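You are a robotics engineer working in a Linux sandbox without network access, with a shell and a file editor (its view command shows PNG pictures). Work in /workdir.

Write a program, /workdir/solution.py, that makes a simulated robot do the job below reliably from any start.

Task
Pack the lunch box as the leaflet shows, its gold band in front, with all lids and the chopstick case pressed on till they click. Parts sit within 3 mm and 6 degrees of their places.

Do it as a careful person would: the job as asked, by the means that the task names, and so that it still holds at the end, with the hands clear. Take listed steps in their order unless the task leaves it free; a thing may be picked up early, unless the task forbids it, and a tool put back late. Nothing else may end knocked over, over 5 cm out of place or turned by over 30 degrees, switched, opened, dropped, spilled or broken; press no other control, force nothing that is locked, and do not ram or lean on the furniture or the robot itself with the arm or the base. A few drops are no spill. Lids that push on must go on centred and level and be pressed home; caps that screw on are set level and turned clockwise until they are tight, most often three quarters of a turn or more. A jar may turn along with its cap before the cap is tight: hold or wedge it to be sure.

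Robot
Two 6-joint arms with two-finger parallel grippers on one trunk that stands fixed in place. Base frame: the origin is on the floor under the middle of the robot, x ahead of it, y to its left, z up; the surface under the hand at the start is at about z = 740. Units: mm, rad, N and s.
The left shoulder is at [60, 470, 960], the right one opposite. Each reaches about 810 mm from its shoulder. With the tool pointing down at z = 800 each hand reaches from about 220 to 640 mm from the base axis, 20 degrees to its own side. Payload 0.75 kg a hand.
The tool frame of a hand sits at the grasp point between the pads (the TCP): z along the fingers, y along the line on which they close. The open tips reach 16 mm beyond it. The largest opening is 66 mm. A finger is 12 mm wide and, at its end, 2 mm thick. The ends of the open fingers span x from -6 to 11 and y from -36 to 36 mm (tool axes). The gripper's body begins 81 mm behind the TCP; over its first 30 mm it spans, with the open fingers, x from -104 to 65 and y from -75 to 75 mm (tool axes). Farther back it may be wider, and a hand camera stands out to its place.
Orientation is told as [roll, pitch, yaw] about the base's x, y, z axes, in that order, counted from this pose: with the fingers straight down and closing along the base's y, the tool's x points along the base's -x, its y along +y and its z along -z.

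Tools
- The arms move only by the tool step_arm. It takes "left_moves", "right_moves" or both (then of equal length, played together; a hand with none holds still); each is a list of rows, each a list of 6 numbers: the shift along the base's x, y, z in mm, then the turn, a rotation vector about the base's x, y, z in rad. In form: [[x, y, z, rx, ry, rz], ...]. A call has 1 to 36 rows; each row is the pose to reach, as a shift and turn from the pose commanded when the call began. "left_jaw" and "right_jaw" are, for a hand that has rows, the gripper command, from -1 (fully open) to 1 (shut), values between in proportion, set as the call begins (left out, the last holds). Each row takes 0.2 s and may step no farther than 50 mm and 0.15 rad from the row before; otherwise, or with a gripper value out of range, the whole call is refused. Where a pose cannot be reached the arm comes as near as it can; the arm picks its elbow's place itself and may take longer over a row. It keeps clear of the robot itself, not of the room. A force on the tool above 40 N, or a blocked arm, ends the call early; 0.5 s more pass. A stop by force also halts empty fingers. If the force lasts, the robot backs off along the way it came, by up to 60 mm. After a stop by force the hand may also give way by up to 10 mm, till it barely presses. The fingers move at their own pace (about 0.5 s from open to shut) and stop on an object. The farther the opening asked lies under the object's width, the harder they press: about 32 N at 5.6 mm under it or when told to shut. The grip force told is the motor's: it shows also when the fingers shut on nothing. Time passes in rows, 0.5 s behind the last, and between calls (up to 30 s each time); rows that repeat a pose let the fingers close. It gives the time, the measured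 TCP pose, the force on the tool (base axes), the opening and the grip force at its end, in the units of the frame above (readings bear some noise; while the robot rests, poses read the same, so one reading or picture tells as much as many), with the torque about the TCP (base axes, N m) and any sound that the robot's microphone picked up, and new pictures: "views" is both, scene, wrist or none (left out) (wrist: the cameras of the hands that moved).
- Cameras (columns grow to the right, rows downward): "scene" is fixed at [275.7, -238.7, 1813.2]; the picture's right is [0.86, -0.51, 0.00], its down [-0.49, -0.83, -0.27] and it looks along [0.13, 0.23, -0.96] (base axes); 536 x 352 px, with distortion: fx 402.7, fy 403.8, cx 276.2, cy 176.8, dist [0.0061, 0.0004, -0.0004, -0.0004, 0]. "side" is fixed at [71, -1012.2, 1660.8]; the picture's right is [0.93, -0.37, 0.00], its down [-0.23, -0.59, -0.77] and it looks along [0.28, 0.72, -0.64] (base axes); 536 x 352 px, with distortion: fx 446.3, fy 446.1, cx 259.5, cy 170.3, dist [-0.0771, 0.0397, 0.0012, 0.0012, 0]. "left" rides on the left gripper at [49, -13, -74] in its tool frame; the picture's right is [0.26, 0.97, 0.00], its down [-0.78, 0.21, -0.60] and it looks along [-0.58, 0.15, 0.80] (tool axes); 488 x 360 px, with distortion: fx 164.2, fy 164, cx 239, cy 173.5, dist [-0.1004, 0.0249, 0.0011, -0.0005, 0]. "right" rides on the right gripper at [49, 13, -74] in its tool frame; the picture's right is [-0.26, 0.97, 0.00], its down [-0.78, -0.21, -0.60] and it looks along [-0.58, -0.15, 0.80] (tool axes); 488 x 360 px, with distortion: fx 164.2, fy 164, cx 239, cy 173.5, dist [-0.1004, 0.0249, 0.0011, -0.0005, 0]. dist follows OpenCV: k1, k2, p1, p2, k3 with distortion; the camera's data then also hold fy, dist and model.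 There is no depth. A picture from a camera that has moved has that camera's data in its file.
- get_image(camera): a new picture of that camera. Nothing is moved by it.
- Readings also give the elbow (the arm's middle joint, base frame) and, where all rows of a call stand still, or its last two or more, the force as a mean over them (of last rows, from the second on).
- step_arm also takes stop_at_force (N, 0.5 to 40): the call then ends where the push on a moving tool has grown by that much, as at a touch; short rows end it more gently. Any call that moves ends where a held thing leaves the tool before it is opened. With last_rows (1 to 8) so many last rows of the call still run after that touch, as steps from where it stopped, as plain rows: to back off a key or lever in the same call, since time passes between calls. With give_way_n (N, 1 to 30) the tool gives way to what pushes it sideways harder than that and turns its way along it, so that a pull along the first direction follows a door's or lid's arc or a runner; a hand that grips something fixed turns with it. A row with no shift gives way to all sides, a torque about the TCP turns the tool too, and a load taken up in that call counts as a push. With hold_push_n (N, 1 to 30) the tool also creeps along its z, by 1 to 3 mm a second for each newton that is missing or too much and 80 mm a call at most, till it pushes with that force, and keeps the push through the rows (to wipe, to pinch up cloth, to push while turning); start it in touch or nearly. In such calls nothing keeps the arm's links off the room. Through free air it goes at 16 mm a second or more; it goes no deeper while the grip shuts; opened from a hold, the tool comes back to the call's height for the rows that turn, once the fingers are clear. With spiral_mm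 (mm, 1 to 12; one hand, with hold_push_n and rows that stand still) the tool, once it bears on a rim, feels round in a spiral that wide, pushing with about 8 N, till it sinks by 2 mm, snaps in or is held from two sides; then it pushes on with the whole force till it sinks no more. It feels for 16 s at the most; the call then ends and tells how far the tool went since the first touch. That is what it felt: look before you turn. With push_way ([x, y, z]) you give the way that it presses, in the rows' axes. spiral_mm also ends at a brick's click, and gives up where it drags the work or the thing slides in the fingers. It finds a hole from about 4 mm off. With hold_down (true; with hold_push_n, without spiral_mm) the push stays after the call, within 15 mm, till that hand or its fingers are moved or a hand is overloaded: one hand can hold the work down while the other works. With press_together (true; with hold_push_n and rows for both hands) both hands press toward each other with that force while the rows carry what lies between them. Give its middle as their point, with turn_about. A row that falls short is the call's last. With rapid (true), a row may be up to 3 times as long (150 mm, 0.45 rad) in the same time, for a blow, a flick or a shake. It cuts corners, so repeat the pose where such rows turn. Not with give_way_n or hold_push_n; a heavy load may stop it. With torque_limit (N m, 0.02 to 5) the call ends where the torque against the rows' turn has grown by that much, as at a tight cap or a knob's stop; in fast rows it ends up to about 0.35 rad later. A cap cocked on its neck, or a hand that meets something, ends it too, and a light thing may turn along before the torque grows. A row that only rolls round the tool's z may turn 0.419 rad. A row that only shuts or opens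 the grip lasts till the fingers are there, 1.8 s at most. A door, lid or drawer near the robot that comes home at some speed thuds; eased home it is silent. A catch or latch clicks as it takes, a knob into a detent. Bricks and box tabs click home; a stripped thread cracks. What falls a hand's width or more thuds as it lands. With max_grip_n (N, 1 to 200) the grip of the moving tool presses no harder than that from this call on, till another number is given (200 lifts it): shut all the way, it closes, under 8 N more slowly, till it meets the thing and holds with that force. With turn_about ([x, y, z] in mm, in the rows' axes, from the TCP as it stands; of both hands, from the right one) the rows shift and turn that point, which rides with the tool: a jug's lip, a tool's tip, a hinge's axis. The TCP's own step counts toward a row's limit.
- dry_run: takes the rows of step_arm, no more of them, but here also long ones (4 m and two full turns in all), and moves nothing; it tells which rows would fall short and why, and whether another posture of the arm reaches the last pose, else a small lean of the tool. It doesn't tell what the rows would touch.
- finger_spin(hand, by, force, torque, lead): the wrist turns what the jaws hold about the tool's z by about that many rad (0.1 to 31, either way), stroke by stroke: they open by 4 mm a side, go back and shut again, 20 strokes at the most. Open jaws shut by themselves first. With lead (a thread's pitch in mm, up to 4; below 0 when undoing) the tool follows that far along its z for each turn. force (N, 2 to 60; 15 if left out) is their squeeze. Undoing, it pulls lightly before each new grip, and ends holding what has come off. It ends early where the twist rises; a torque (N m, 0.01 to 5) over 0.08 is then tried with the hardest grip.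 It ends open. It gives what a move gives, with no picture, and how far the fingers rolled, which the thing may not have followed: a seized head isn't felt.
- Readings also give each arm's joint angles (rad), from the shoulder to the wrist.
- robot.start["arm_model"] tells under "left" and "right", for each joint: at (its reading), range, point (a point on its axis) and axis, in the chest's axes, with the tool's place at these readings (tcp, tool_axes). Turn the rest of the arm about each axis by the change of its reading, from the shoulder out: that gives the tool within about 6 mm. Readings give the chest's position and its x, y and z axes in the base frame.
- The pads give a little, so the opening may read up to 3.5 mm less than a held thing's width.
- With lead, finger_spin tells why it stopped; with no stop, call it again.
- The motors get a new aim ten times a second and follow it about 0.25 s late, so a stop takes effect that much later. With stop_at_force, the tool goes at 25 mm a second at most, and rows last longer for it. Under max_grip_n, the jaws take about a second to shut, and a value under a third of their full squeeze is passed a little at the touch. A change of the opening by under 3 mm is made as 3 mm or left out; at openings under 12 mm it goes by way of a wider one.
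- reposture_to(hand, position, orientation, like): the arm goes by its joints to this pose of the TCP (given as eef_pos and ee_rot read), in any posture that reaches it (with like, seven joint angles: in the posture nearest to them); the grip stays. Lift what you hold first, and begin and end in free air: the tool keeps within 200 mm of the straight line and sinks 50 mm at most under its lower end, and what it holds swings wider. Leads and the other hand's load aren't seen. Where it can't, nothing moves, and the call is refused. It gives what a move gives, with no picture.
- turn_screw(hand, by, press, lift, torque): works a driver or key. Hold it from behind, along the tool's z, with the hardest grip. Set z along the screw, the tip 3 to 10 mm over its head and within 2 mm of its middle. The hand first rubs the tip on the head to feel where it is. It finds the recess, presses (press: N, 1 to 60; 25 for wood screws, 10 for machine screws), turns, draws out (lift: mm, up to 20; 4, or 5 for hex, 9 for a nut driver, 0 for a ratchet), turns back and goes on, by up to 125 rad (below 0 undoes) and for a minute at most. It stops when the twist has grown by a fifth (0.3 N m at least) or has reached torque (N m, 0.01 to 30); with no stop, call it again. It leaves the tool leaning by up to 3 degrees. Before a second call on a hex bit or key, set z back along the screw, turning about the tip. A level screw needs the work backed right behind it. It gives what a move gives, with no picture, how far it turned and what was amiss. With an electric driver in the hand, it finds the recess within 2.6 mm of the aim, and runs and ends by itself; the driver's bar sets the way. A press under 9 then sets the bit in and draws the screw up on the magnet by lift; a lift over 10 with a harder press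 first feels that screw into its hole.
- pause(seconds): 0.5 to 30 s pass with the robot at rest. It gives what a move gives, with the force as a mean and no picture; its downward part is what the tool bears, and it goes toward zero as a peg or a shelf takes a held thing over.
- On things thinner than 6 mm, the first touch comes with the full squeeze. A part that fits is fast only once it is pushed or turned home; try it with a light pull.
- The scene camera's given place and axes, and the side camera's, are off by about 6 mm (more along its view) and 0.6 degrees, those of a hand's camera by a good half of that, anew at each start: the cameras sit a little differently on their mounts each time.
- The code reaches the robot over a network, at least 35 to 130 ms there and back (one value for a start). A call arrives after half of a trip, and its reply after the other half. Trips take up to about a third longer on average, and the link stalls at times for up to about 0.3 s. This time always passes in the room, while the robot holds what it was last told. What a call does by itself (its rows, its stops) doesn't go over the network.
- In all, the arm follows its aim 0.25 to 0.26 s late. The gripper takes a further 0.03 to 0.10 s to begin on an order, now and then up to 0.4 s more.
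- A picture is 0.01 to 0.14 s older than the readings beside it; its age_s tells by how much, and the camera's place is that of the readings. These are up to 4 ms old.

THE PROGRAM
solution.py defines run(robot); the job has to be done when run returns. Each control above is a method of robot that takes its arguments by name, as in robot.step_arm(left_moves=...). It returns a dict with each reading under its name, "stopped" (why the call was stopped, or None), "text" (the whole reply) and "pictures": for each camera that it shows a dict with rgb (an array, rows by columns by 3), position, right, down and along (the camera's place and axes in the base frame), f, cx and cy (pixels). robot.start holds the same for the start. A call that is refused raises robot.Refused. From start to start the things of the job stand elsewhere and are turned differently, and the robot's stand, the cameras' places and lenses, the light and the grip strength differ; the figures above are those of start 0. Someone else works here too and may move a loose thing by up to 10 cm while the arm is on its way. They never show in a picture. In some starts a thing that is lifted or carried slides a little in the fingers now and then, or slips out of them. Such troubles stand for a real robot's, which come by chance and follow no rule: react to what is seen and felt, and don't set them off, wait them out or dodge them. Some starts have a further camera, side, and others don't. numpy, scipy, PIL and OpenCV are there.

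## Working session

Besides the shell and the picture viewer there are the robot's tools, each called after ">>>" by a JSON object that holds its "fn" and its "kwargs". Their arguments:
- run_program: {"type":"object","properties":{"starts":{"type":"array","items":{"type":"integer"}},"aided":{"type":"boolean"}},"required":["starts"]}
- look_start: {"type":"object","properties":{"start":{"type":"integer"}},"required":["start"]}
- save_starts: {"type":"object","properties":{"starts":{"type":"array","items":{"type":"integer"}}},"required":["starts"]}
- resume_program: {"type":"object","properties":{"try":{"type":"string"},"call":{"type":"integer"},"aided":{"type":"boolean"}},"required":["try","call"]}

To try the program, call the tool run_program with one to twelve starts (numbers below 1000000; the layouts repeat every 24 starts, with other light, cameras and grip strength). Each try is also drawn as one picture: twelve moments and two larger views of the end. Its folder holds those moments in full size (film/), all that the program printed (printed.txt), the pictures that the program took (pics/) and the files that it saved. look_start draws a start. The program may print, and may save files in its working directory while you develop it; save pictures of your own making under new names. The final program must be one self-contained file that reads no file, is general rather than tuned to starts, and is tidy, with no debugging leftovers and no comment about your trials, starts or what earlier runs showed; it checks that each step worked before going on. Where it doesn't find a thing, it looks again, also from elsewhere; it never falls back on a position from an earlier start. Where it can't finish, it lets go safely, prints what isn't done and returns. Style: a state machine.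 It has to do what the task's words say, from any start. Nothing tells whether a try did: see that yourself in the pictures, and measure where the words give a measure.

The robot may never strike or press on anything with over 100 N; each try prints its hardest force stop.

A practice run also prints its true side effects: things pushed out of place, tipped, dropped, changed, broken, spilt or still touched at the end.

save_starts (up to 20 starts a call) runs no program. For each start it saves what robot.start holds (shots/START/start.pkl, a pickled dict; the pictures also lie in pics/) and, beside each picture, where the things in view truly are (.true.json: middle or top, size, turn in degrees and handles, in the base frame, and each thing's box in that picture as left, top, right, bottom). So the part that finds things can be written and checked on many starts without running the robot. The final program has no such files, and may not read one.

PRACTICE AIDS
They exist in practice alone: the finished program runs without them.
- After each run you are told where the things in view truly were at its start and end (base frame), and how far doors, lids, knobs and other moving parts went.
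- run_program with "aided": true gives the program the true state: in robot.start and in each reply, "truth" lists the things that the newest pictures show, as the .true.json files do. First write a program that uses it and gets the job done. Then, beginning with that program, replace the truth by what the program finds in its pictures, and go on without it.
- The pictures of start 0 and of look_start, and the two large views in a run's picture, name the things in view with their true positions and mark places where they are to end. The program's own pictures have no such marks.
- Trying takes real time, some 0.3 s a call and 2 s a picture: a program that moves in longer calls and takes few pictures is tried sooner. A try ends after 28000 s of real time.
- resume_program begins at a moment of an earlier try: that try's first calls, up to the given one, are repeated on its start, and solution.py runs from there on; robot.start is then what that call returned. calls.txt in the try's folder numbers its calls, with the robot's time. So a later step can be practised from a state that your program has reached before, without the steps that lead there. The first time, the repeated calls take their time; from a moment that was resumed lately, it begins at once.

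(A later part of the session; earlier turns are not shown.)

```bash
cd /workdir; cat src/g_plan.py; sed -n 1,280p src/h_job.py
```

```text
# ---------------------------------------------------------------- planning

PAD = np.array([2.5, 0.0, 12.0])                    # where the pads meet a part, tool axes
LEANS = np.radians([0, 5, -5, 10, -10, 15, -15, 20, -20, 25, 30, 35])
ASKEW = 12.0                                        # the effort of holding a food otherwise than square
HOVER = 75.0                                        # the most that a hand rises straight above a grip


def finger_points():
    rows = [(2.5 + x * (5.5 + 0.33 * d), y * min(2 + 0.4 * d, 27), 16 - d)
            for d in np.r_[0:48:3, 48:90:10] for x in np.linspace(-1, 1, 3 + d // 7) for y in (0, 0.5, 1)]
    return np.array(rows)


FINGER = finger_points()
PALM = np.array([(x, y, -81.0) for x in np.linspace(-104, 65, 12) for y in np.linspace(-75, 75, 11)]
                + [(x, y, -62.0) for x in (35, 50, 65) for y in (-30, -15, 0, 15, 30)])


def hand_points(width):
    """Points on the fingers and on the gripper's body, tool axes."""
    finger = FINGER + [0, width / 2, 0]
    return np.vstack([finger, finger * [1, -1, 1], PALM])


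def pinching(point, yaw, lean):
    """The tool's pose with the pads at this point."""
    tool = hand_turn(yaw, lean)
    return np.array(point, float) - tool @ PAD, tool


def grips(kind):
    """(effort, the tool's pose in the part's frame) for each way to hold a part, the easiest first."""
    offsets = {LONG_DIVIDER: (20, 35, 50, 65, 80, 95), SHORT_DIVIDER: (20, 30, 40, 50, 60)}.get(kind, (0,))
    yaws = (0.0,) if kind in (CUP, CUP_LID) else (0.0, np.pi)
    found = [((lean / 0.2) ** 2 + (offset / 40) ** 2, pinching((side * offset, 0, kind.pinch[1]), yaw, lean))
             for offset in offsets for side in ((1, -1) if offset else (1,)) for yaw in yaws for lean in LEANS]
    if kind.edible:
        found += [(ASKEW + (lean / 0.2) ** 2, pinching((0, 0, kind.pinch[1]), yaw, lean))
                  for yaw in np.radians(np.arange(15, 360, 15)) for lean in (0.0, 0.25)]
    return sorted(found, key=lambda option: option[0])


def alike(kind, pose, tilted):
    """(effort, pose) for the poses in which a part may be taken to lie; tilted ones right themselves in the grip."""
    if kind in (CUP, CUP_LID):
        return [(0.0, (pose[0], rot_z(yaw))) for yaw in np.radians(np.arange(0, 360, 15))]
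    if not tilted:
        return [(0.0, compose(pose, flat_pose(0, 0, 0, yaw))) for yaw in ((0,) if kind.round else (0, np.pi))]
    pivot = kind.pinch[1] * UP
    return [((tilt / 0.05) ** 2, compose(pose, (pivot - turn([tilt, 0, 0]) @ pivot, turn([tilt, 0, 0]))))
            for tilt in np.radians([0, 4, -4, 8, -8, 12, -12, 16, -16, 20, -20])]


def strain(arm, pose):
    """How hard a pose is on the arm, coming from above."""
    margin = min(arm.margin(pose), arm.margin(raised(pose, HOVER)))
    return np.inf if margin < 1 else 20 / (margin + 4) + 0.2 * arm.joints(pose)[5] ** 2


def easiest(arm, grip, poses, solids, width, room):
    """The least effort, and its part pose, with which the hand has this grip on one of the poses.

    The fingers are to have some clearance at this opening, and should have room mm more.
    """
    best, points = (np.inf, None), apply(grip, hand_points(width))
    for effort, pose in sorted(((e + strain(arm, compose(p, grip)), p) for e, p in poses), key=lambda option: option[0]):
        if effort >= best[0]:
            break
        gap = clearance(apply(pose, points), solids)
        effort += 4 * max(0.0, 1 - gap / room) ** 2
        if gap > -1.5 and effort < best[0]:
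            best = effort, pose
    return best


@dataclass
class Transfer:
    """How one hand takes a part and where it puts it; grip is the tool's pose in the part's frame."""
    effort: float = np.inf
    arm: Arm = None
    grip: tuple = None
    start: tuple = None
    goal: tuple = None


def plan_transfer(arms, kind, start, goal, solids):
    best = Transfer()
    starts, goals = alike(kind, start, True), alike(kind, goal, False)
    for (effort, grip), arm in itertools.product(grips(kind), arms):
        if effort >= best.effort:
            break
        putting, end = easiest(arm, grip, goals, solids, kind.pinch[0], 4.0)
        if effort + putting < best.effort:
            taking, begin = easiest(arm, grip, starts, solids, kind.pinch[0], 8.0)
            if effort + putting + taking < best.effort:
                best = Transfer(effort + putting + taking, arm, grip, begin, end)
    return best


def parking(scene, part):
    """Free places to stand a small part for a while: on the box's lid or the tray, and in the box once that is divided."""
    spots = []
    if part.kind in (CUP, CUP_LID) and not scene.lid.packed:
        spots += [compose(scene.lid.pose, flat_pose(x, y, LID_TOP)) for x in (-86, -29, 29, 86) for y in (-56, 56)]
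    if part.kind.edible:
        spots += [compose(scene.tray, flat_pose(x, y, 4.0)) for x in (-68, 0, 68) for y in (-40, 40)]
    if part.kind.round and scene.of(SHORT_DIVIDER)[0].packed:
        spots += [compose(scene.box, other.place) for other in scene.of(RICE, CUP) if other is not part]
    others = [other for other in scene.parts if other not in (part, scene.lid)]
    return [spot for spot in spots if distance(spot, part.pose) > 12
            and all(beyond(spot[0], other.pose, other.kind.size, other.kind.round) > 26 for other in others)]


def plan_route(scene, arms, part, goals):
    """The first transfer on the easiest way to one of the goals: straight there, or by way of a parking place.

    Gives the whole way's effort, the transfer, and whether it ends at a goal.
    """
    solids = scene.solids(without=[part, part.base] if part.clicked else [part])

    def onward(start):
        return min((plan_transfer(arms, part.kind, start, goal, solids) for goal in goals), key=lambda t: t.effort)
    direct = onward(part.pose)
    best = direct.effort, direct, True
    for spot in parking(scene, part) if direct.effort > 16 else ():
        first = plan_transfer(arms, part.kind, part.pose, spot, solids)
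        if first.effort + 8 < best[0]:
            best = min(best, (first.effort + 8 + onward(spot).effort, first, False), key=lambda option: option[0])
    return best


def box_room(scene, box):
    """How far the box in this pose keeps from the things that stay where they are."""
    edge = footprint(box, BOX)
    fixed = [(scene.tray, TRAY), (scene.holder, HOLDER)] + [(part.pose, part.kind.size) for part in scene.of(BOX_LID, CASE)]
    return min(min(beyond(edge, pose, size).min(), beyond(footprint(pose, size), box, BOX).min()) for pose, size in fixed)


def plan_station(scene, arms):
    """Where the box, band in front, is easiest to pack: near the table's edge, and as near the tray as it can be."""
    options, home = [], scene.box
    for turned in np.radians([0, -6, -12, -18, -24]):
        x = max(scene.edge + BOX[1] / 2 - 6, 298.0) + 25 * abs(turned)
        boxes = (flat_pose(x, y, TABLE, turned - np.pi / 2) for y in np.arange(30.0, -260.0, -3.0))
        box = next((box for box in boxes if box_room(scene, box) > 14
                    and arms[1].margin(compose(box, pinching((0, 0, 70), 0, 0))) > 20), None)
        if box is not None:
            scene.move_box(box)
            walls = scene.solids(without=scene.parts)
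            efforts = [plan_transfer(arms, part.kind, part.pose, compose(box, part.place), walls).effort
                       for part in scene.parts[:8]]
            say('station', box[0], np.degrees(turned), np.round(efforts, 1)) #dbg
            options.append((sum(efforts[:2]) + 0.3 * np.minimum(efforts[2:], 20).sum() + (turned / 0.15) ** 2, box))
            scene.move_box(home)
    if not options:
        raise Failed("there is no room for the box within reach of both hands")
    return min(options, key=lambda option: option[0])[1]


def between(a, b):
    """Poses from a to b, about 10 mm apart at the box's corners."""
    step = difference(b, a)
    count = int((length(step[:3]) + 140 * length(step[3:])) / 10) + 1
    return [nudged(a, step * (i + 1) / count) for i in range(count)]


def plan_slide(scene, station):
    """The poses through which the box slides to its station, straight or by way of a turning place."""
    def worth(path):
        back = footprint(scene.box, BOX)[:, 0].max() + 4
        room = min(min(box_room(scene, box), 14 + back - footprint(box, BOX)[:, 0].max()) for box in path[1::2] + path[-1:])
        return min(room, 12.0) - 0.05 * len(path)
    paths = [between(scene.box, station)]
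    if worth(paths[0]) < 8:
        for dx, dy, share in itertools.product((0, 40, 80), (20, -15, -50), (0.0, 0.5)):
            middle = flat_pose(*station[0] + [dx, dy, 0], yaw_of(scene.box) + share * wrap(yaw_of(station) - yaw_of(scene.box)))
            paths.append(between(scene.box, middle) + between(middle, station))
            paths.append(between(scene.box, middle) + between(middle, (middle[0], station[1]))
                         + between((middle[0], station[1]), station))
    return max(paths, key=worth)


def plan_drag(scene, arms, path):
    """The hand and its grip on a wall that take the box farthest along a path, and how many poses far."""
    best = (np.inf, None, None, 0)
    solids = scene.solids(walls=False)
    for side, offset, flip, lean, arm in itertools.product(range(4), (-55, -28, 28, 55), (0, np.pi), (0, 0.25, 0.5), arms):
        wall = flat_pose(0, 0, 0, side * np.pi / 2)
        grip = compose(wall, pinching((offset, (BOX[1 - side % 2] - WALL) / 2, BOX[2] - 14), flip, lean))
        tools = [compose(box, grip) for box in [scene.box] + path]
        if strain(arm, tools[0]) < np.inf:
            rolls = np.array([arm.joints(tool)[5] for tool in tools])
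            count = len(list(itertools.takewhile(lambda tool: strain(arm, tool) < np.inf, tools[1:])))
            count = min([count] + list(np.flatnonzero(abs(np.diff(rolls)) > 1)))
            effort = 100 * (1 - count / len(path)) + (lean / 0.3) ** 2 + strain(arm, tools[0]) + strain(arm, tools[count])
            effort += np.mean([abs(np.cross(a[0] - b[0], b[1] @ grip[0])[2]) / 150 for a, b in zip(path[1:], path)] or [0])
            if count and effort < best[0] and all(clearance(apply(tool, hand_points(16)), solids) > 3 for tool in tools[:count + 1:3]):
                best = effort, arm, grip, count
    return best[1:]
# ---------------------------------------------------------------- the job

SURVEY = {"left": ((300, 80), (330, 290), (560, 250)), "right": ((300, -130), (300, -380), (540, -330))}


def is_bare(view, spot):
    """Whether the view shows no part at this spot of the tray."""
    pixels = view.project(spot + lathe((5, 0), (12, 0)))
    return all(sample(colour(view), pixels).mean() < 0.15 for colour in (is_yellow, is_kimchi, is_brown, is_green, is_black))


class Job:
    """The state machine: each state is a method that gives the next."""

    def __init__(self, robot):
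        self.robot = robot
        self.arms = [Arm(robot, "left"), Arm(robot, "right")]
        self.arm = self.arms[0]                     # the one at work
        self.scene = self.station = None
        self.part = self.plan = None                # the part in work, and how it is moved
        self.final = False                          # whether that move is to its place
        self.goal_checked = False
        self.slides = self.stops = 0

    def run(self):
        state = self.survey
        state = getattr(self, 'resume', state) #dbg
        while state is not None:
            say('STATE', state.__name__, self.part.kind.name if self.part else '') #dbg
            remember(self, state) #dbg
            try:
                state = state()
            except Stopped:
                state = self.recover
            except (Failed, self.robot.Refused) as failure:
                print(f"Giving up: {failure}.")
                say('FAILED', failure) #dbg
                state = self.finish

    # ---- moving

    def use(self, arm):
        """Get the other hand out of this one's way."""
        for other in self.arms:
            if other is not arm and distance(other.pose, rest_pose(other)) > 20:
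                self.arm = other
                travel(other, rest_pose(other))
        self.arm = arm

    def above(self, tool, grip=None, room=10.0):
        """A tool pose raised till the hand, and the part that it has by this grip, clear all that stands about."""
        lowest = apply(tool, hand_points(OPEN))[:, 2].min()
        if grip is not None:
            lowest = min(lowest, apply(compose(tool, inverse(grip)), block(self.part.kind.size))[:, 2].min())
            lowest -= self.part.place[0][2] * self.part.clicked
        return raised(tool, self.scene.top([self.part]) + room - lowest)

    def nearest_first(self, point):
        """The arms, with an empty hand before a full one and otherwise the nearer first."""
        return sorted(self.arms, key=lambda arm: (arm.shut, length(point - arm.shoulder)))

    def holding(self):
        if self.part is None or self.plan is None or self.plan.arm is None:
            return False
        width = self.part.kind.pinch[0]
        return self.plan.arm.shut and 0.7 * width - 1.5 < self.plan.arm.width < width + 6

    def let_go(self, width):
        """Open the fingers to this width, and draw the hand straight up."""
        arm = self.arm
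        tool = arm.pose
        arm.grip(width, rows=4)
        arm.move(raised(tool, 22), pace=7)
        arm.move(self.above(tool, room=25.0), pace=20)
        arm.grip(OPEN)

    def touch(self, arm, spots, clear):
        """Touch one of these spots with the fingertips, if a look shows it clear, to correct the heights read."""
        self.use(arm)
        for spot in sorted(spots, key=lambda point: length(point - arm.shoulder)):
            toward = arm.shoulder - spot
            turns = [hand_turn(np.arctan2(toward[1], toward[0]), lean) for lean in np.arange(0, 0.45, 0.05)]
            pose = next((pose for pose in ((spot - tool @ TIP, tool) for tool in turns) if arm.margin(raised(pose, 70)) > 3), None)
            if pose is None:
                continue
            travel(arm, raised(pose, 62))
            if not clear(arm.look(), spot):
                say('not clear', spot) #dbg
                continue
            arm.grip(0)
            arm.settle(raised(pose, 50), within=2.0)
            arm.move(raised(pose, 5), pace=7)
            arm.sink(11, 7.0, step=2.0)
            gap = apply(arm.pose, TIP + [[5, 0, 0], [-5, 0, 0]])[:, 2].min() - spot[2]
            say('level', arm.side, round(gap, 2), spot) #dbg
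            if abs(gap) < 5:
                arm.level(spot, gap)
            arm.move(raised(pose, 70))
            arm.grip(OPEN)
            return

    # ---- looking

    def look_over(self, arm, point, height=300.0, roll=0.0):
        self.use(arm)
        travel(arm, view_pose(arm, point, height, back=30.0, roll=roll))
        return arm.look()

    def see_box(self, view, spread=4.0, least=0.65):
        """Follow the box in this view; tells whether it is seen about where it was."""
        fit = fit_box(view, self.scene.box, [spread, spread, 0.4, 0.002, 0.002, spread / 150])
        say('box', view.arm.side, difference(fit.pose, self.scene.box)[[0, 1, 2, 5]] * [1, 1, 1, 100], round(fit.support, 2), fit.count) #dbg
        if fit.support < least or fit.count < 18:
            return False
        self.scene.move_box(flat_pose(*fit.pose[0][:2], TABLE, yaw_of(fit.pose)))
        return True

    def see_part(self, part, view, spread=4.0, least=0.6):
        """Follow a part in this view, by its skin or else its outline; tells whether it is seen about where it was."""
        pose = None
        if part.skin is not None:
            pose, match = fit_skin(part.kind, part.skin, view, part.pose, 7.0, held=False)
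            say('skin', part.kind.name, difference(pose, part.pose)[[0, 1, 5]] * [1, 1, 100], round(match, 2)) #dbg
            if match < 0.5:
                pose = part.skin = None
        if pose is None:
            fit = fit_part(part.kind, [view], part.pose, (spread, 0.5, 0.003, spread / 100),
                           neighbours=self.scene.twins(part, part.pose))
            say('part', part.kind.name, view.arm.side, difference(fit.pose, part.pose)[[0, 1, 2, 5]] * [1, 1, 1, 100], round(fit.support, 2), fit.count) #dbg
            if fit.support < least or fit.count < 15:
                return False
            pose = fit.pose
        self.scene.put(part, flat_pose(*pose[0][:2], part.pose[0][2], yaw_of(pose)))
        return True

    def see_start(self, view, spread, least=0.6):
        """Follow the part that is to be taken, and the plan with it; tells whether that plan still suits."""
        before = self.part.pose
        seen = self.see_part(self.part, view, spread, least)
        self.plan.start = compose(compose(self.part.pose, inverse(before)), self.plan.start)
        return seen and abs(wrap(yaw_of(self.part.pose) - yaw_of(before))) < 0.15

    def see_held(self, view):
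        """Measure the grip on the part in work, and leave that part out of the view."""
        plan, part, kind = self.plan, self.part, self.part.kind
        pose = expected = compose(view.tool, inverse(plan.grip))
        match = 0.0
        if part.skin is not None:
            pose, match = fit_skin(kind, part.skin, view, expected, 7.0, held=True)
        if match < 0.45:
            fits = [fit_part(kind, [view], expected, (3.0, 1.5, 0.02, 0.03), (12, 7, 4, 2.5))]
            if fits[0].support < 0.7 and not kind.edible:
                fits.append(fit_part(kind, [view], expected, (6.0, 5.0, 0.12, 0.06), (24, 16, 10, 6, 4, 2.5)))
            fit = fits[-1] if fits[-1].support > fits[0].support + 0.15 else fits[0]
            pose = fit.pose if fit.support > 0.5 and fit.count >= 12 else expected
            match = [round(f.support, 2) for f in fits], fit.count #dbg
        say('held', difference(compose(inverse(expected), pose), flat_pose(0, 0, 0)) * [1, 1, 1, 100, 100, 100], match, view.width) #dbg
        plan.grip = compose(inverse(pose), view.tool)
        view.hide(apply(pose, block(CLIP if kind is BOX_LID else kind.size)), view.hidden)

    def goal_base(self):
        """The part on which the planned move ends, if any."""
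        lid = self.scene.lid
        if self.final:
            return None if self.part.clicked else self.part.base
        return lid if beyond(self.plan.goal[0], lid.pose, BOX_LID.size) < 0 else None

    def follow_goal(self, observe):
        """Make an observation of what the held part is to go in or on, and shift the goal as that is shifted."""
        base = self.goal_base()
        before = base.pose if base else self.scene.box
        seen = observe(base)
        self.plan.goal = compose(compose(base.pose if base else self.scene.box, inverse(before)), self.plan.goal)
        return seen

    def see_goal(self, view, spread):
        """Follow the goal in this view; tells whether it is seen about where it was."""
        def observe(base):
            if base is self.scene.lid:
                return self.see_part(base, view, spread)
            seen = self.see_box(view, spread, 0.3 if self.part.kind is BOX_LID else 0.65)
            return (base is not None and self.see_part(base, view, 1.5 if seen else spread)) or seen
        if self.goal_base() is None and beyond(self.plan.goal[0], self.scene.box, BOX) > 0:
            return True
        return self.follow_goal(observe)

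    def find_box(self):
        """Look for the box from above, with one hand and then with the other."""
        for arm, roll in itertools.product(self.nearest_first(self.scene.box[0]), (0.0, 0.8)):
            view = self.look_over(arm, self.scene.box[0], 330.0, roll * arm.sign)
            if self.see_box(view):
                return
            guess = search_box(view, self.scene.box[0][:2] - 300, self.scene.box[0][:2] + 300)
            if guess is not None:
                fit = fit_box(view, aligned(guess, self.scene.box), [15, 15, 1, 0.003, 0.003, 0.1], (16, 10, 6, 4, 2.5))
                if fit.support > 0.65:
                    self.scene.move_box(flat_pose(*fit.pose[0][:2], TABLE, yaw_of(fit.pose)))
                    return
        raise Failed("the lunch box is not found again")

    def find_part(self, part):
        """Look for a part round where it was, then all over the table."""
        views = []
        near = [(self.nearest_first(part.pose[0])[0], part.pose[0], 150.0)]
        far = [(arm, np.r_[spot, TABLE], 600.0) for arm in self.arms for spot in SURVEY[arm.side]]
        for (arm, spot, span), roll in itertools.product(near + far, (0.0, 1.2, -1.2)):
            views = views[-8:] + [self.look_over(arm, spot, 260.0, roll)]
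            low, high = np.maximum(part.pose[0][:2] - span, WORK_LOW), np.minimum(part.pose[0][:2] + span, WORK_HIGH)
            pose = next(self.scene.candidates(part, views, low, high), None)
            if pose is not None:
                self.scene.put(part, (pose[0], part.pose[1]) if part.kind.round else aligned(pose, part.pose))
                return
        raise Failed(f"the {part.kind.name} is not found again")

    # ---- states: getting ready

    def survey(self):
        """Calibrate the arms, find all the parts, and choose where to pack."""
        for self.arm in self.arms:
            self.arm.restart()
            travel(self.arm, rest_pose(self.arm))
        box, views = calibrate_arms(self.arms)
        extra['cal'] = [(a.offset, a.mount, a.base) for a in self.arms]; extra['box'] = box #dbg
        for roll in (0.0, 1.0, -1.0):
            views += [self.look_over(arm, np.r_[spot, TABLE], 340.0, roll) for arm in self.arms for spot in SURVEY[arm.side]]
            scene = Scene(box, views)
            if scene.find_all(views):
                self.station = plan_station(scene, self.arms)
                self.scene = scene
                return self.level_tray
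        raise Failed("not all parts are found")

    def level_tray(self):
        tray = self.scene.tray
        self.touch(self.nearest_first(tray[0])[0], apply(tray, [[-34, 0, 4], [34, 0, 4]]), is_bare)
        return self.clear_way

    def clear_way(self):
        """Park the cups and their lids that stand where the box has to go."""
        path = plan_slide(self.scene, self.station)
        self.part = next((part for part in self.scene.of(CUP, CUP_LID) if part.pose[0][2] < TABLE + 2
                          and min(beyond(part.pose[0], box, BOX) for box in path) < 48), None)
        return self.approach if self.part else self.fetch_box

    def fetch_box(self):
        """Slide the box toward its station, held by a wall."""
        scene = self.scene
        self.slides += 1
        path = plan_slide(scene, self.station)
        arm, grip, count = plan_drag(scene, self.arms, path)
        if self.slides > 8 or arm is None:
            raise Failed("the box cannot be brought within reach")
        self.use(arm)
        arm.grip(30)
        before = scene.box
        travel(arm, raised(compose(scene.box, grip), 45))
        if not self.see_box(arm.look()):
            self.find_box()
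            return self.clear_way
        if distance(scene.box, before) > 8:
            return self.clear_way
        arm.settle(raised(compose(scene.box, grip), 30), within=2.0)
        arm.move(compose(scene.box, grip), pace=10)
        arm.grip(0, rows=5)
        say('wall', arm.width) #dbg
        if arm.width > 1.0:
            arm.move(*(compose(box, grip) for box in path[:count]), pace=14)
            scene.move_box(path[count - 1])
        self.let_go(18)
        self.find_box()
        error = difference(scene.box, self.station)
        say('station error', error[:2], round(np.degrees(error[5]), 1)) #dbg
        return self.level_box if length(error[:2]) < 7 and abs(error[5]) < 0.06 else self.clear_way

    def level_box(self):
        self.station = None
        for arm in sorted(self.arms, key=lambda arm: arm is not self.arm):
            self.touch(arm, apply(self.scene.box, [[x, y, WALL] for x in (-55, 55) for y in (-30, 30)]),
                       lambda view, spot: self.see_box(view))
        return self.next_step
```

```bash
cd /workdir; sed -n 281,560p src/h_job.py; cat harness.py
```

```text
    # ---- states: one part after the other

    def next_step(self):
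        if self.station is not None:
            return self.clear_way
        self.part = next((part for part in self.scene.parts if not part.packed), None)
        return self.approach if self.part else self.finish

    def approach(self):
        """Plan how to take the part, and measure it from above that grip."""
        part = self.part
        part.tries += 1
        if part.tries > 10:
            raise Failed(f"the {part.kind.name} does not get to its place")
        goals = parking(self.scene, part) if self.station else [self.scene.place_of(part)]
        _, self.plan, direct = plan_route(self.scene, self.arms, part, goals)
        self.final, self.goal_checked = direct and not self.station, False
        plan, arm = self.plan, self.plan.arm
        if arm is None:
            raise Failed(f"no hand can bring the {part.kind.name} to its place")
        say('plan', arm.side, round(plan.effort, 1), apply(plan.grip, PAD), np.round(np.degrees(np.arccos(-plan.grip[1][2, 2]))), self.final) #dbg
        self.use(arm)
        if part.kind is BOX_LID and not self.see_box(self.look_over(arm, self.scene.box[0], 260.0)):
            self.find_box()
            return self.approach
        plan.goal = aligned(self.scene.place_of(part), plan.goal) if part.kind is BOX_LID else plan.goal
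        if not part.kind.round and not self.see_start(self.look_over(arm, part.pose[0], 230.0), 4.0):
            return self.search_part
        travel(arm, self.above(compose(plan.start, plan.grip), room=20.0))
        return self.take if self.see_start(arm.look(), 4.0 if part.kind.round else 1.5) else self.search_part

    def search_part(self):
        self.find_part(self.part)
        return self.next_step

    def take(self):
        """Measure the part once more from just above it, grip it and lift it."""
        part, plan, arm = self.part, self.plan, self.arm
        kind, tool = part.kind, compose(plan.start, plan.grip)
        solids = self.scene.solids([part, part.base] if part.clicked else [part])
        openings = [min(kind.pinch[0] + more, OPEN) for more in (20, 14, 9, 6)]
        opening = next((w for w in openings if clearance(apply(tool, hand_points(w)), solids) > 3), kind.pinch[0] + 4)
        rise = next(h for h in np.arange(kind.size[2] - kind.pinch[1] + 16, 200, 3)
                    if clearance(apply(raised(tool, h), hand_points(OPEN)), solids) > 3)
        arm.move(raised(tool, rise), pace=20)
        view = arm.look()
        if not self.see_start(view, 1.5, least=0.45):
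            return self.search_part
        if kind.edible and part.skin is None:
            part.skin = skin_of(kind, view, part.pose)
        tool = compose(plan.start, plan.grip)
        arm.grip(opening)
        arm.settle(raised(tool, rise), within=1.2)
        arm.move(raised(tool, 0.7), pace=8)
        arm.grip(0, kind.squeeze, rows=9)
        say('gripped', arm.width, arm.reply[arm.side + '_grip_force'], difference(arm.pose, tool) * [1, 1, 1, 100, 100, 100]) #dbg
        if not self.holding():
            self.let_go(opening)
            return self.search_part
        astray = apply(inverse(plan.start), apply(arm.pose, PAD)) - apply(plan.grip, PAD)
        closing = plan.grip[1][:, 1]
        plan.grip = plan.grip[0] + astray - (astray @ closing) * closing, plan.grip[1]
        arm.clicked = False
        arm.move(raised(tool, 20), pace=7)
        arm.move(self.above(tool, plan.grip), pace=20)
        return self.carry

    def carry(self):
        """Bring the part over its goal, and measure both: first from afar, then from close by."""
        plan, arm = self.plan, self.plan.arm
        self.use(arm)
        hover = self.above(compose(plan.goal, plan.grip), plan.grip, 45.0)
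        travel(arm, hover, hover[0][2], pace=25)
        for spread in (4.0, 1.2):
            view = arm.look()
            if not self.holding():
                return self.recover
            self.see_held(view)
            if not self.see_goal(view, spread) and not self.goal_checked:
                return self.search_goal
            self.goal_checked = True
            hover = self.above(compose(plan.goal, plan.grip), plan.grip, 7.0)
            arm.move(hover, pace=15)
            arm.settle(hover, inverse(plan.grip)[0], tries=1 if spread > 2 else 4)
        say('over', difference(compose(arm.pose, inverse(plan.grip)), compose(hover, inverse(plan.grip))) * [1, 1, 1, 100, 100, 100]) #dbg
        if self.part.kind.slots:
            return self.slot_in
        return self.set_on if self.part.kind.snaps and self.final and not self.part.clicked else self.set_down

    def search_goal(self):
        """Look with the free hand whether what the held part is to go in or on has been moved."""
        scene = self.scene

        def observe(base):
            box, lid = scene.box, scene.lid.pose
            if base is scene.lid and not base.packed:
                self.find_part(base)
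                scene.lid.pose = lid if distance(base.pose, lid) < 5 else base.pose
            else:
                self.find_box()
                scene.move_box(box if distance(scene.box, box) < 5 else scene.box)
        self.follow_goal(observe)
        self.goal_checked = True
        if strain(self.plan.arm, compose(self.plan.goal, self.plan.grip)) == np.inf:
            raise Failed(f"the place of the {self.part.kind.name} has been moved out of reach")
        return self.carry

    def try_again(self):
        """Lift a part that has met something on its way down."""
        self.part.tries += 1
        self.arm.move(self.above(self.arm.pose, self.plan.grip), pace=8)
        if self.part.tries > 10:
            raise Failed(f"the {self.part.kind.name} does not go in")
        return self.carry

    def short_of_goal(self):
        """How far the held part still is above its goal."""
        return compose(self.arm.pose, inverse(self.plan.grip))[0][2] - self.plan.goal[0][2]

    def slot_in(self):
        """Dip one end of a divider into the box and lead it to the wall; then level it and lower it between the ribs."""
        part, plan, arm = self.part, self.plan, self.arm
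        size = part.kind.size[0]

        def held(end, rise, inset, height):
            corner, tilt = np.array([end * size / 2, 0, 0]), rot_y(end * rise / size)
            return compose(compose(plan.goal, (corner - tilt @ corner + [-end * inset, 0, height], tilt)), plan.grip)
        end = max((1, -1), key=lambda end: min(arm.margin(held(end, 15, 4, 58)), 20) + end * apply(plan.grip, PAD)[0] / 20)
        arm.move(held(end, 15, 4, 58), pace=10)
        arm.settle(held(end, 15, 4, 58), inverse(plan.grip)[0], within=1.0)
        arm.move(held(end, 15, 4, 44), pace=5)
        arm.move(held(end, 15, -3.5, 44), pace=2)
        arm.move(held(end, 0, -3.2, 44), pace=4)
        arm.move(held(end, 0, -2.8, 40), pace=2)
        arm.sink(44, 12.0, step=4.0)
        say('down', difference(compose(arm.pose, inverse(plan.grip)), plan.goal) * [1, 1, 1, 100, 100, 100], arm.push) #dbg
        if self.short_of_goal() > 5:
            return self.try_again
        part.pose = plan.goal
        arm.move(arm.pose)
        self.let_go(14)
        return self.inspect

    def set_down(self):
        part, plan, arm = self.part, self.plan, self.arm
        arm.move(compose(plan.goal, plan.grip), pace=7)
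        say('down', difference(compose(arm.pose, inverse(plan.grip)), plan.goal) * [1, 1, 1, 100, 100, 100], arm.push) #dbg
        self.scene.put(part, plan.goal)
        self.let_go(part.kind.pinch[0] + (4 if beyond(plan.goal[0], self.scene.box, BOX) < 0 else 12))
        return self.inspect

    def set_on(self):
        """Lower a lid or the case till it bears on its seat, and press it home where the grip is firm enough."""
        part, plan, arm = self.part, self.plan, self.arm
        arm.move(raised(compose(plan.goal, plan.grip), 12), pace=7)
        arm.sink(14, 5.0)
        say('down', difference(compose(arm.pose, inverse(plan.grip)), plan.goal) * [1, 1, 1, 100, 100, 100], arm.push) #dbg
        if self.short_of_goal() > part.kind.proud + 3 and not arm.clicked:
            return self.try_again
        if part.kind is not CUP_LID and not arm.clicked:
            arm.sink(self.short_of_goal() + 3, MOST_PUSH)
            say('pressed', difference(compose(arm.pose, inverse(plan.grip)), plan.goal) * [1, 1, 1, 100, 100, 100], arm.push) #dbg
        arm.move(arm.pose)
        return self.release

    def release(self):
        part = self.part
        part.pose = raised(self.plan.goal, part.kind.proud)
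        self.let_go(part.kind.pinch[0] + 4)
        return self.inspect if self.note_click() else self.press

    def note_click(self):
        """Tells whether the part in work has just clicked home.  The box's lid and the case are then there for good."""
        part = self.part
        if not self.arm.clicked or not part.kind.snaps or part.clicked:
            return False
        part.pose, part.clicked, part.packed = raised(part.pose, -part.kind.proud), True, not part.kind.round
        return True

    def press(self):
        """Press on the middle of a lid or the case with the shut fingers, till it clicks."""
        part, arm = self.part, self.arm
        if not self.see_part(part, arm.look(), 2.0, least=0.45):
            return self.search_part
        tool = compose(self.plan.goal, self.plan.grip)[1]
        top = apply(part.pose, (CASE_SEAT if part.kind is BOX_LID else part.kind.size[2]) * UP)
        tool = top - tool @ TIP, tool
        arm.grip(0, rows=4)
        arm.move(raised(tool, 22), pace=15)
        arm.settle(raised(tool, 22))
        arm.move(raised(tool, 6), pace=6)
        arm.sink(10, 5.0)
        say('contact', difference(arm.pose, tool)[:3], arm.push) #dbg
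        if arm.pose[0][2] - tool[0][2] < 3 and not arm.clicked:
            arm.sink(part.kind.proud + 6, MOST_PUSH)
        say('pressed', difference(arm.pose, tool)[:3], arm.push) #dbg
        arm.move(raised(arm.pose, 12), pace=5)
        arm.move(self.above(tool, room=25.0))
        arm.grip(OPEN)
        self.note_click()
        return self.inspect

    def inspect(self):
        """Measure the part where it has been put; it counts as packed only if that is its place."""
        part, scene = self.part, self.scene
        view = self.arm.look()
        if beyond(part.pose[0], scene.box, BOX) < 0 and part not in scene.of(BOX_LID, CASE):
            self.see_box(view, 2.0)
        if not self.see_part(part, view, least=0.5):
            return self.search_part
        if self.final:
            off = compose(inverse(scene.place_of(part)), part.pose)
            turned = 0.0 if part.kind in (CUP, CUP_LID) else abs(wrap(yaw_of(off), 2 * np.pi if part.kind.edible else np.pi))
            say('PLACED', part.kind.name, off[0], round(np.degrees(turned), 1), part.clicked) #dbg
            if part.kind.snaps and not part.clicked:
                part.flaw = "is not clicked home"
            elif length(off[0][:2]) > min(1.7 + 0.1 * part.tries, 2.4) and part.kind.round or length(off[0][:2]) > 3 or turned > 0.08:
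                part.flaw = f"is {length(off[0][:2]):.1f} mm and {np.degrees(turned):.0f} degrees off its place"
            else:
                part.flaw = None
            part.packed = part.flaw is None or part.tries >= 7 or part.packed
        return self.next_step

    # ---- states: when things go wrong, and the end

    def recover(self):
        """After a stop: go on with the part if it is still in the hand, else look for it."""
        part, arm = self.part, self.arm
        self.stops += 1
        if self.stops > 12 or self.scene is None:
            raise Failed("a hand keeps running into something")
        if self.holding() and arm is self.plan.arm:
            return self.release if arm.clicked and part.kind.snaps else self.try_again
        if part and arm.shut and arm is self.plan.arm:
            self.note_click()
            part.pose = flat_pose(*arm.pose[0][:2], TABLE, yaw_of(compose(arm.pose, inverse(self.plan.grip))))
        elif arm.shut:
            arm.grip(18, rows=4)
        arm.move(raised(arm.pose, max(self.above(arm.pose, room=25.0)[0][2] - arm.pose[0][2], 10.0)), pace=12)
        arm.grip(OPEN)
        arm.restart()
        if self.holding():
            return self.carry
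        if not self.scene.lid.clicked:
            self.find_box()
        return self.search_part if part else self.next_step

    def finish(self):
        """Put back what a hand still holds, draw the hands clear, and tell what is not done."""
        with contextlib.suppress(Stopped, self.robot.Refused):
            if self.holding():
                plan = self.plan
                self.use(plan.arm)
                travel(self.arm, self.above(compose(plan.start, plan.grip), plan.grip))
                self.arm.move(raised(compose(plan.start, plan.grip), 12), pace=7)
                self.arm.sink(12, 5.0)
                self.let_go(self.part.kind.pinch[0] + 8)
        for arm in self.arms:
            with contextlib.suppress(Stopped, self.robot.Refused):
                if arm.shut:
                    arm.grip(arm.width + 12)
                travel(arm, rest_pose(arm))
        for part in self.scene.parts if self.scene else leaflet():
            if part.flaw or not part.packed:
                print(f"Not done: the {part.kind.name} {part.flaw or 'is not packed'}.")


def run(robot):
    Job(robot).run()
import pickle, traceback, numpy as np, builtins
np.set_printoptions(suppress=True,precision=1,linewidth=170)
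class Proxy:
    def __init__(s,robot):
        s._r=robot; s.start=robot.start; s.Refused=robot.Refused; s.log=[('start',None,robot.start)]; s.f=open('dbg.txt','w'); s.extra={}; s.t=0; s.base=0
    def __getattr__(s,n):
        f=getattr(s._r,n)
        def g(**k):
            r=f(**k); s.log.append((n,k,r)); s.t=r.get('time_s',s.t)
            if r.get('stopped'): s.say('STOPPED',r['stopped'])
            for key in r:
                if key not in s.start and not key.endswith('mean force') and 'allow a turn' not in key and key not in('stopped','text','pictures','taken','truth') and 'stopped in' not in key: s.say('KEY',key,r[key])
            for l in r.get('text','').split('\n'):
                if 'click' in l or 'thud' in l or 'slip' in l: s.say('TEXT',l)
            return r
        return g
    def say(s,*a): print(f'[{len(s.log)-1+s.base} {s.t:.0f}s]',*a,file=s.f,flush=True)
class Pk(pickle.Pickler):
    def persistent_id(s,o):
        import core
        if isinstance(o,Proxy): return ('robot',)
        if isinstance(o,core.Kind): return ('kind',o.name)
        if isinstance(o,dict) and 'text' in o and 'pictures' in o: return ('reply',{k:v for k,v in o.items() if k not in('pictures','truth')})
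def dumps(o):
    import io; f=io.BytesIO(); Pk(f).dump(o); return f.getvalue()
def loads(b,robot=None):
    import io,core
    class U(pickle.Unpickler):
        def persistent_load(s,p):
            if p[0]=='robot': return robot
            if p[0]=='reply': return p[1]
            return next(k for k in vars(core).values() if isinstance(k,core.Kind) and k.name==p[1])
    return U(io.BytesIO(b)).load()
def job_at(run,call,robot=None):
    S=pickle.load(open(f'/workdir/runs/{run}/extra.pkl','rb'))['states']; name,b=[(n,b) for c,n,b in S if c<=call][-1]
    job=loads(b,robot); job.resume=getattr(job,name); return job
def resumed(run,call,fn=None):
    def go(robot):
        import core
        job=job_at(run,call,robot); robot.base=call
        for a in job.arms: a.read(robot.start)
        try: (fn or core.Job.run)(job)
        except core.Failed as e: print('Not done',e)
    return wrap(go)
def wrap(fn):
    def run(robot):
        p=Proxy(robot); builtins.say=p.say; builtins.extra=p.extra
        builtins.remember=lambda job,state: p.extra.setdefault('states',[]).append((len(p.log)-1+p.base,state.__name__,(job.__dict__.pop('resume',0),dumps(job))[1]))
        try: fn(p)
        except Exception: traceback.print_exc(file=p.f); print(traceback.format_exc()[-900:])
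        p.extra['base']=p.base; p.extra.pop('scene',None); pickle.dump(p.log,open('log.pkl','wb')); pickle.dump(p.extra,open('extra.pkl','wb')); p.f.close()
    return run
def truths(robot,name,reply=None):
    return [t for t in (reply or robot.start)['truth'] if t['name']==name]
```

```bash
cd /workdir; tail -n +100 runs/021_start7/dbg.txt | cut -c1-200; echo ======; grep -v -e ' cand ' -e STATE runs/021_start12/dbg.txt | cut -c1-130 | wc; grep STATE runs/021_start12/dbg.txt | awk '{printf "%s %s %s %s; ", $1,$4,$5,$6}'
```

```text
[197 386s] STATE approach cup lid
[197 386s] plan right 2.4 [0. 0. 7.] 0.0 False
[200 392s] part cup lid right [ 0.3  0.  -0.1  0. ] 1.0 58
[200 392s] STATE take cup lid
[203 395s] part cup lid right [-0.3 -0.  -0.1 -0. ] 1.0 56
[207 403s] gripped 46.2 7.6 [-0.6 -0.3  1.3  0.1 -0.2 -0.5]
[209 407s] STATE carry cup lid
[212 411s] held [-0.6 -0.5 -1.1  2.3 13.   0.1] ([0.69, 0.88], 38) 46.2
[212 411s] part box lid right [ 0.4  0.5 -0.4  0.3] 1.0 75
[216 416s] held [-0.1  0.1 -0.4  0.9  0.4  0. ] ([0.93], 40) 46.2
[216 416s] part box lid right [-0.4  0.4 -0.4  0.1] 0.97 70
[218 420s] over [ 0.2  0.  -0.2  0.  -0.4  0.6]
[218 420s] STATE set_down cup lid
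[219 422s] down [-1.9  1.3  0.4  0.4  0.6 -0. ] 4.5
[223 429s] STATE inspect cup lid
[225 430s] part cup lid right [-1.6  0.9 -0.7 -0. ] 1.0 58
[225 430s] STATE next_step cup lid
[225 430s] STATE clear_way cup lid
[225 430s] STATE approach cup lid
[225 430s] plan right 2.5 [0. 0. 7.] 0.0 False
[228 436s] part cup lid right [ 0.5  0.6 -0.5 -0. ] 1.0 58
[228 436s] STATE take cup lid
[231 439s] part cup lid right [ 0.2 -0.1 -0.6 -0. ] 1.0 56
[235 448s] gripped 46.7 5.4 [-1.4 -0.5  0.  -0.4  0.4 -0.3]
[237 452s] STATE carry cup lid
[240 458s] held [ 0.1 -0.2 -2.   4.7 12.2  0. ] ([0.64, 0.93], 40) 46.7
[240 458s] part box lid right [ 0.  -1.2 -0.1 -0.5] 1.0 45
[244 464s] held [-0.1 -0.1 -0.   0.1  0.3  0. ] ([0.95], 41) 46.7
[244 464s] part box lid right [-0.1 -0.  -0.2  0.4] 1.0 45
[247 470s] over [ 0.3 -0.2 -0.3 -0.1 -0.  -0.1]
[247 470s] STATE set_down cup lid
[248 472s] down [-0.1  1.   0.6  0.3  0.   0.5] 3.8
[252 479s] STATE inspect cup lid
[254 480s] part cup lid right [-0.   0.8 -0.9  0. ] 1.0 58
[254 480s] STATE next_step cup lid
[254 480s] STATE clear_way cup lid
[254 480s] STATE fetch_box 
[258 489s] box right [-0.3 -1.3  0.1 -0. ] 0.85 33
[262 497s] wall 3.5
[270 513s] box right [ 7.3 -2.2 -0.2 -2.1] 0.91 74
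[270 513s] station error [ 7.3 -2.2] -1.2
[270 513s] STATE clear_way 
[270 513s] STATE fetch_box 
[274 518s] box right [-0.4 -2.3 -0.  -0. ] 0.94 16
[277 522s] box right [ 0.2  0.1 -0.2 -0. ] 0.91 74
[277 522s] STATE clear_way 
[277 522s] STATE fetch_box 
[281 528s] box right [-0.4 -1.  -0.  -0. ] 0.94 17
[284 532s] box right [ 0.1  0.2 -0.2  0. ] 0.95 76
[284 532s] STATE clear_way 
[284 532s] STATE fetch_box 
[288 537s] box right [-0.5 -2.2 -0.   0.1] 1.0 16
[291 541s] box right [ 0.1 -0.5 -0.2 -0. ] 0.94 74
[291 541s] STATE clear_way 
[291 541s] STATE fetch_box 
[295 546s] box right [-0.7 -1.1 -0.   0.1] 0.89 16
[298 550s] box right [ 0.2  0.2 -0.1  0.1] 0.94 74
[298 550s] STATE clear_way 
[298 550s] STATE fetch_box 
[302 556s] box right [-0.6 -0.4 -0.  -0.1] 0.94 17
[305 560s] box right [-0.4 -0.1 -0.2 -0. ] 0.95 74
[305 560s] STATE clear_way 
[305 560s] STATE fetch_box 
[309 565s] box right [-0.  -1.2 -0.  -0.1] 1.0 17
[312 569s] box right [-0.   0.2 -0.1 -0.1] 0.96 74
[312 569s] STATE clear_way 
[312 569s] STATE fetch_box 
[316 574s] box right [-0.  -1.1 -0.   0.1] 1.0 17
[319 578s] box right [ 0.2  0.2 -0.1  0. ] 0.91 72
[319 578s] STATE clear_way 
[319 578s] STATE fetch_box 
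[319 578s] FAILED the box cannot be brought within reach
[319 578s] STATE finish 
======
    500    5682   29259
[0 survey  ; [89 level_tray  ; [103 clear_way  ; [103 approach kimchi cup; [107 take kimchi cup; [119 carry kimchi cup; [129 set_down kimchi cup; [134 inspect kimchi cup; [136 next_step kimchi cup; [136 clear_way kimchi cup; [136 approach cup lid; [139 take cup lid; [148 carry cup lid; [151 search_goal cup lid; [155 carry cup lid; [168 set_down cup lid; [173 inspect cup lid; [175 next_step cup lid; [175 clear_way cup lid; [175 approach cup lid; [178 take cup lid; [188 carry cup lid; [191 search_goal cup lid; [195 carry cup lid; [205 set_down cup lid; [210 inspect cup lid; [212 next_step cup lid; [212 clear_way cup lid; [212 fetch_box  ; [227 level_box  ; [253 next_step  ; [253 approach long divider; [259 take long divider; [269 carry long divider; [279 slot_in long divider; [303 inspect long divider; [305 next_step long divider; [305 approach short divider; [312 search_part short divider; [316 next_step short divider; [316 approach short divider; [322 take short divider; [331 carry short divider; [342 slot_in short divider; [369 inspect short divider; [371 next_step short divider; [371 approach short divider; [378 take short divider; [389 carry short divider; [401 slot_in short divider; [425 inspect short divider; [427 next_step short divider; [427 approach croquette ; [431 take croquette ; [443 carry croquette ; [453 set_down croquette ; [458 inspect croquette ; [460 next_step croquette ; [460 approach croquette ; [464 take croquette ; [476 carry croquette ; [479 search_goal croquette ; [483 carry croquette ; [495 set_down croquette ; [500 inspect croquette ; [502 next_step croquette ; [502 approach croquette ; [506 take croquette ; [516 carry croquette ; [528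 set_down croquette ; [533 inspect croquette ; [535 next_step croquette ; [535 approach chicken bite; [538 take chicken bite; [548 carry chicken bite; [560 set_down chicken bite; [565 inspect chicken bite; [567 next_step chicken bite; [567 approach chicken bite; [571 take chicken bite; [582 carry chicken bite; [585 search_goal chicken bite; [589 carry chicken bite; [599 set_down chicken bite; [604 inspect chicken bite; [606 next_step chicken bite; [606 approach chicken bite; [610 take chicken bite; [619 carry chicken bite; [629 set_down chicken bite; [634 inspect chicken bite; [636 next_step chicken bite; [636 approach chicken bite; [640 take chicken bite; [652 carry chicken bite; [663 set_down chicken bite; [668 inspect chicken bite; [670 next_step chicken bite; [670 approach rice roll; [674 take rice roll; [683 carry rice roll; [695 set_down rice roll; [700 inspect rice roll; [702 next_step rice roll; [702 approach rice roll; [706 take rice roll; [715 carry rice roll; [725 set_down rice roll; [730 inspect rice roll; [732 next_step rice roll; [732 approach rice roll; [736 take rice roll; [745 carry rice roll; [754 set_down rice roll; [759 inspect rice roll; [761 next_step rice roll; [761 approach kimchi cup; [765 take kimchi cup; [776 carry kimchi cup; [786 set_down kimchi cup; [791 inspect kimchi cup; [793 next_step kimchi cup; [793 approach kimchi cup; [796 take kimchi cup; [806 carry kimchi cup; [817 set_down kimchi cup; [822 inspect kimchi cup; [824 next_step kimchi cup; [824 approach cup lid; [827 take cup lid; [837 carry cup lid; [847 set_on cup lid; [858 release cup lid; [862 press cup lid; [889 inspect cup lid; [891 next_step cup lid; [891 approach cup lid; [894 take cup lid; [903 carry cup lid; [913 set_down cup lid; [918 inspect cup lid; [920 next_step cup lid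; [920 approach cup lid; [923 take cup lid; [934 carry cup lid; [945 set_on cup lid; [958 release cup lid; [962 press cup lid; [986 inspect cup lid; [988 next_step cup lid; [988 approach cup lid; [991 take cup lid; [1000 carry cup lid; [1009 set_down cup lid; [1014 inspect cup lid; [1016 next_step cup lid; [1016 approach box lid; [1025 take box lid; [1035 carry box lid; [1046 set_on box lid; [1069 release box lid; [1073 inspect box lid; [1075 next_step box lid; [1075 approach chopstick case; [1081 take chopstick case; [1093 carry chopstick case; [1096 search_goal chopstick case; [1103 carry chopstick case; [1116 set_on chopstick case; [1140 release chopstick case; [1144 inspect chopstick case; [1146 next_step chopstick case; [1146 finish  ; 
```

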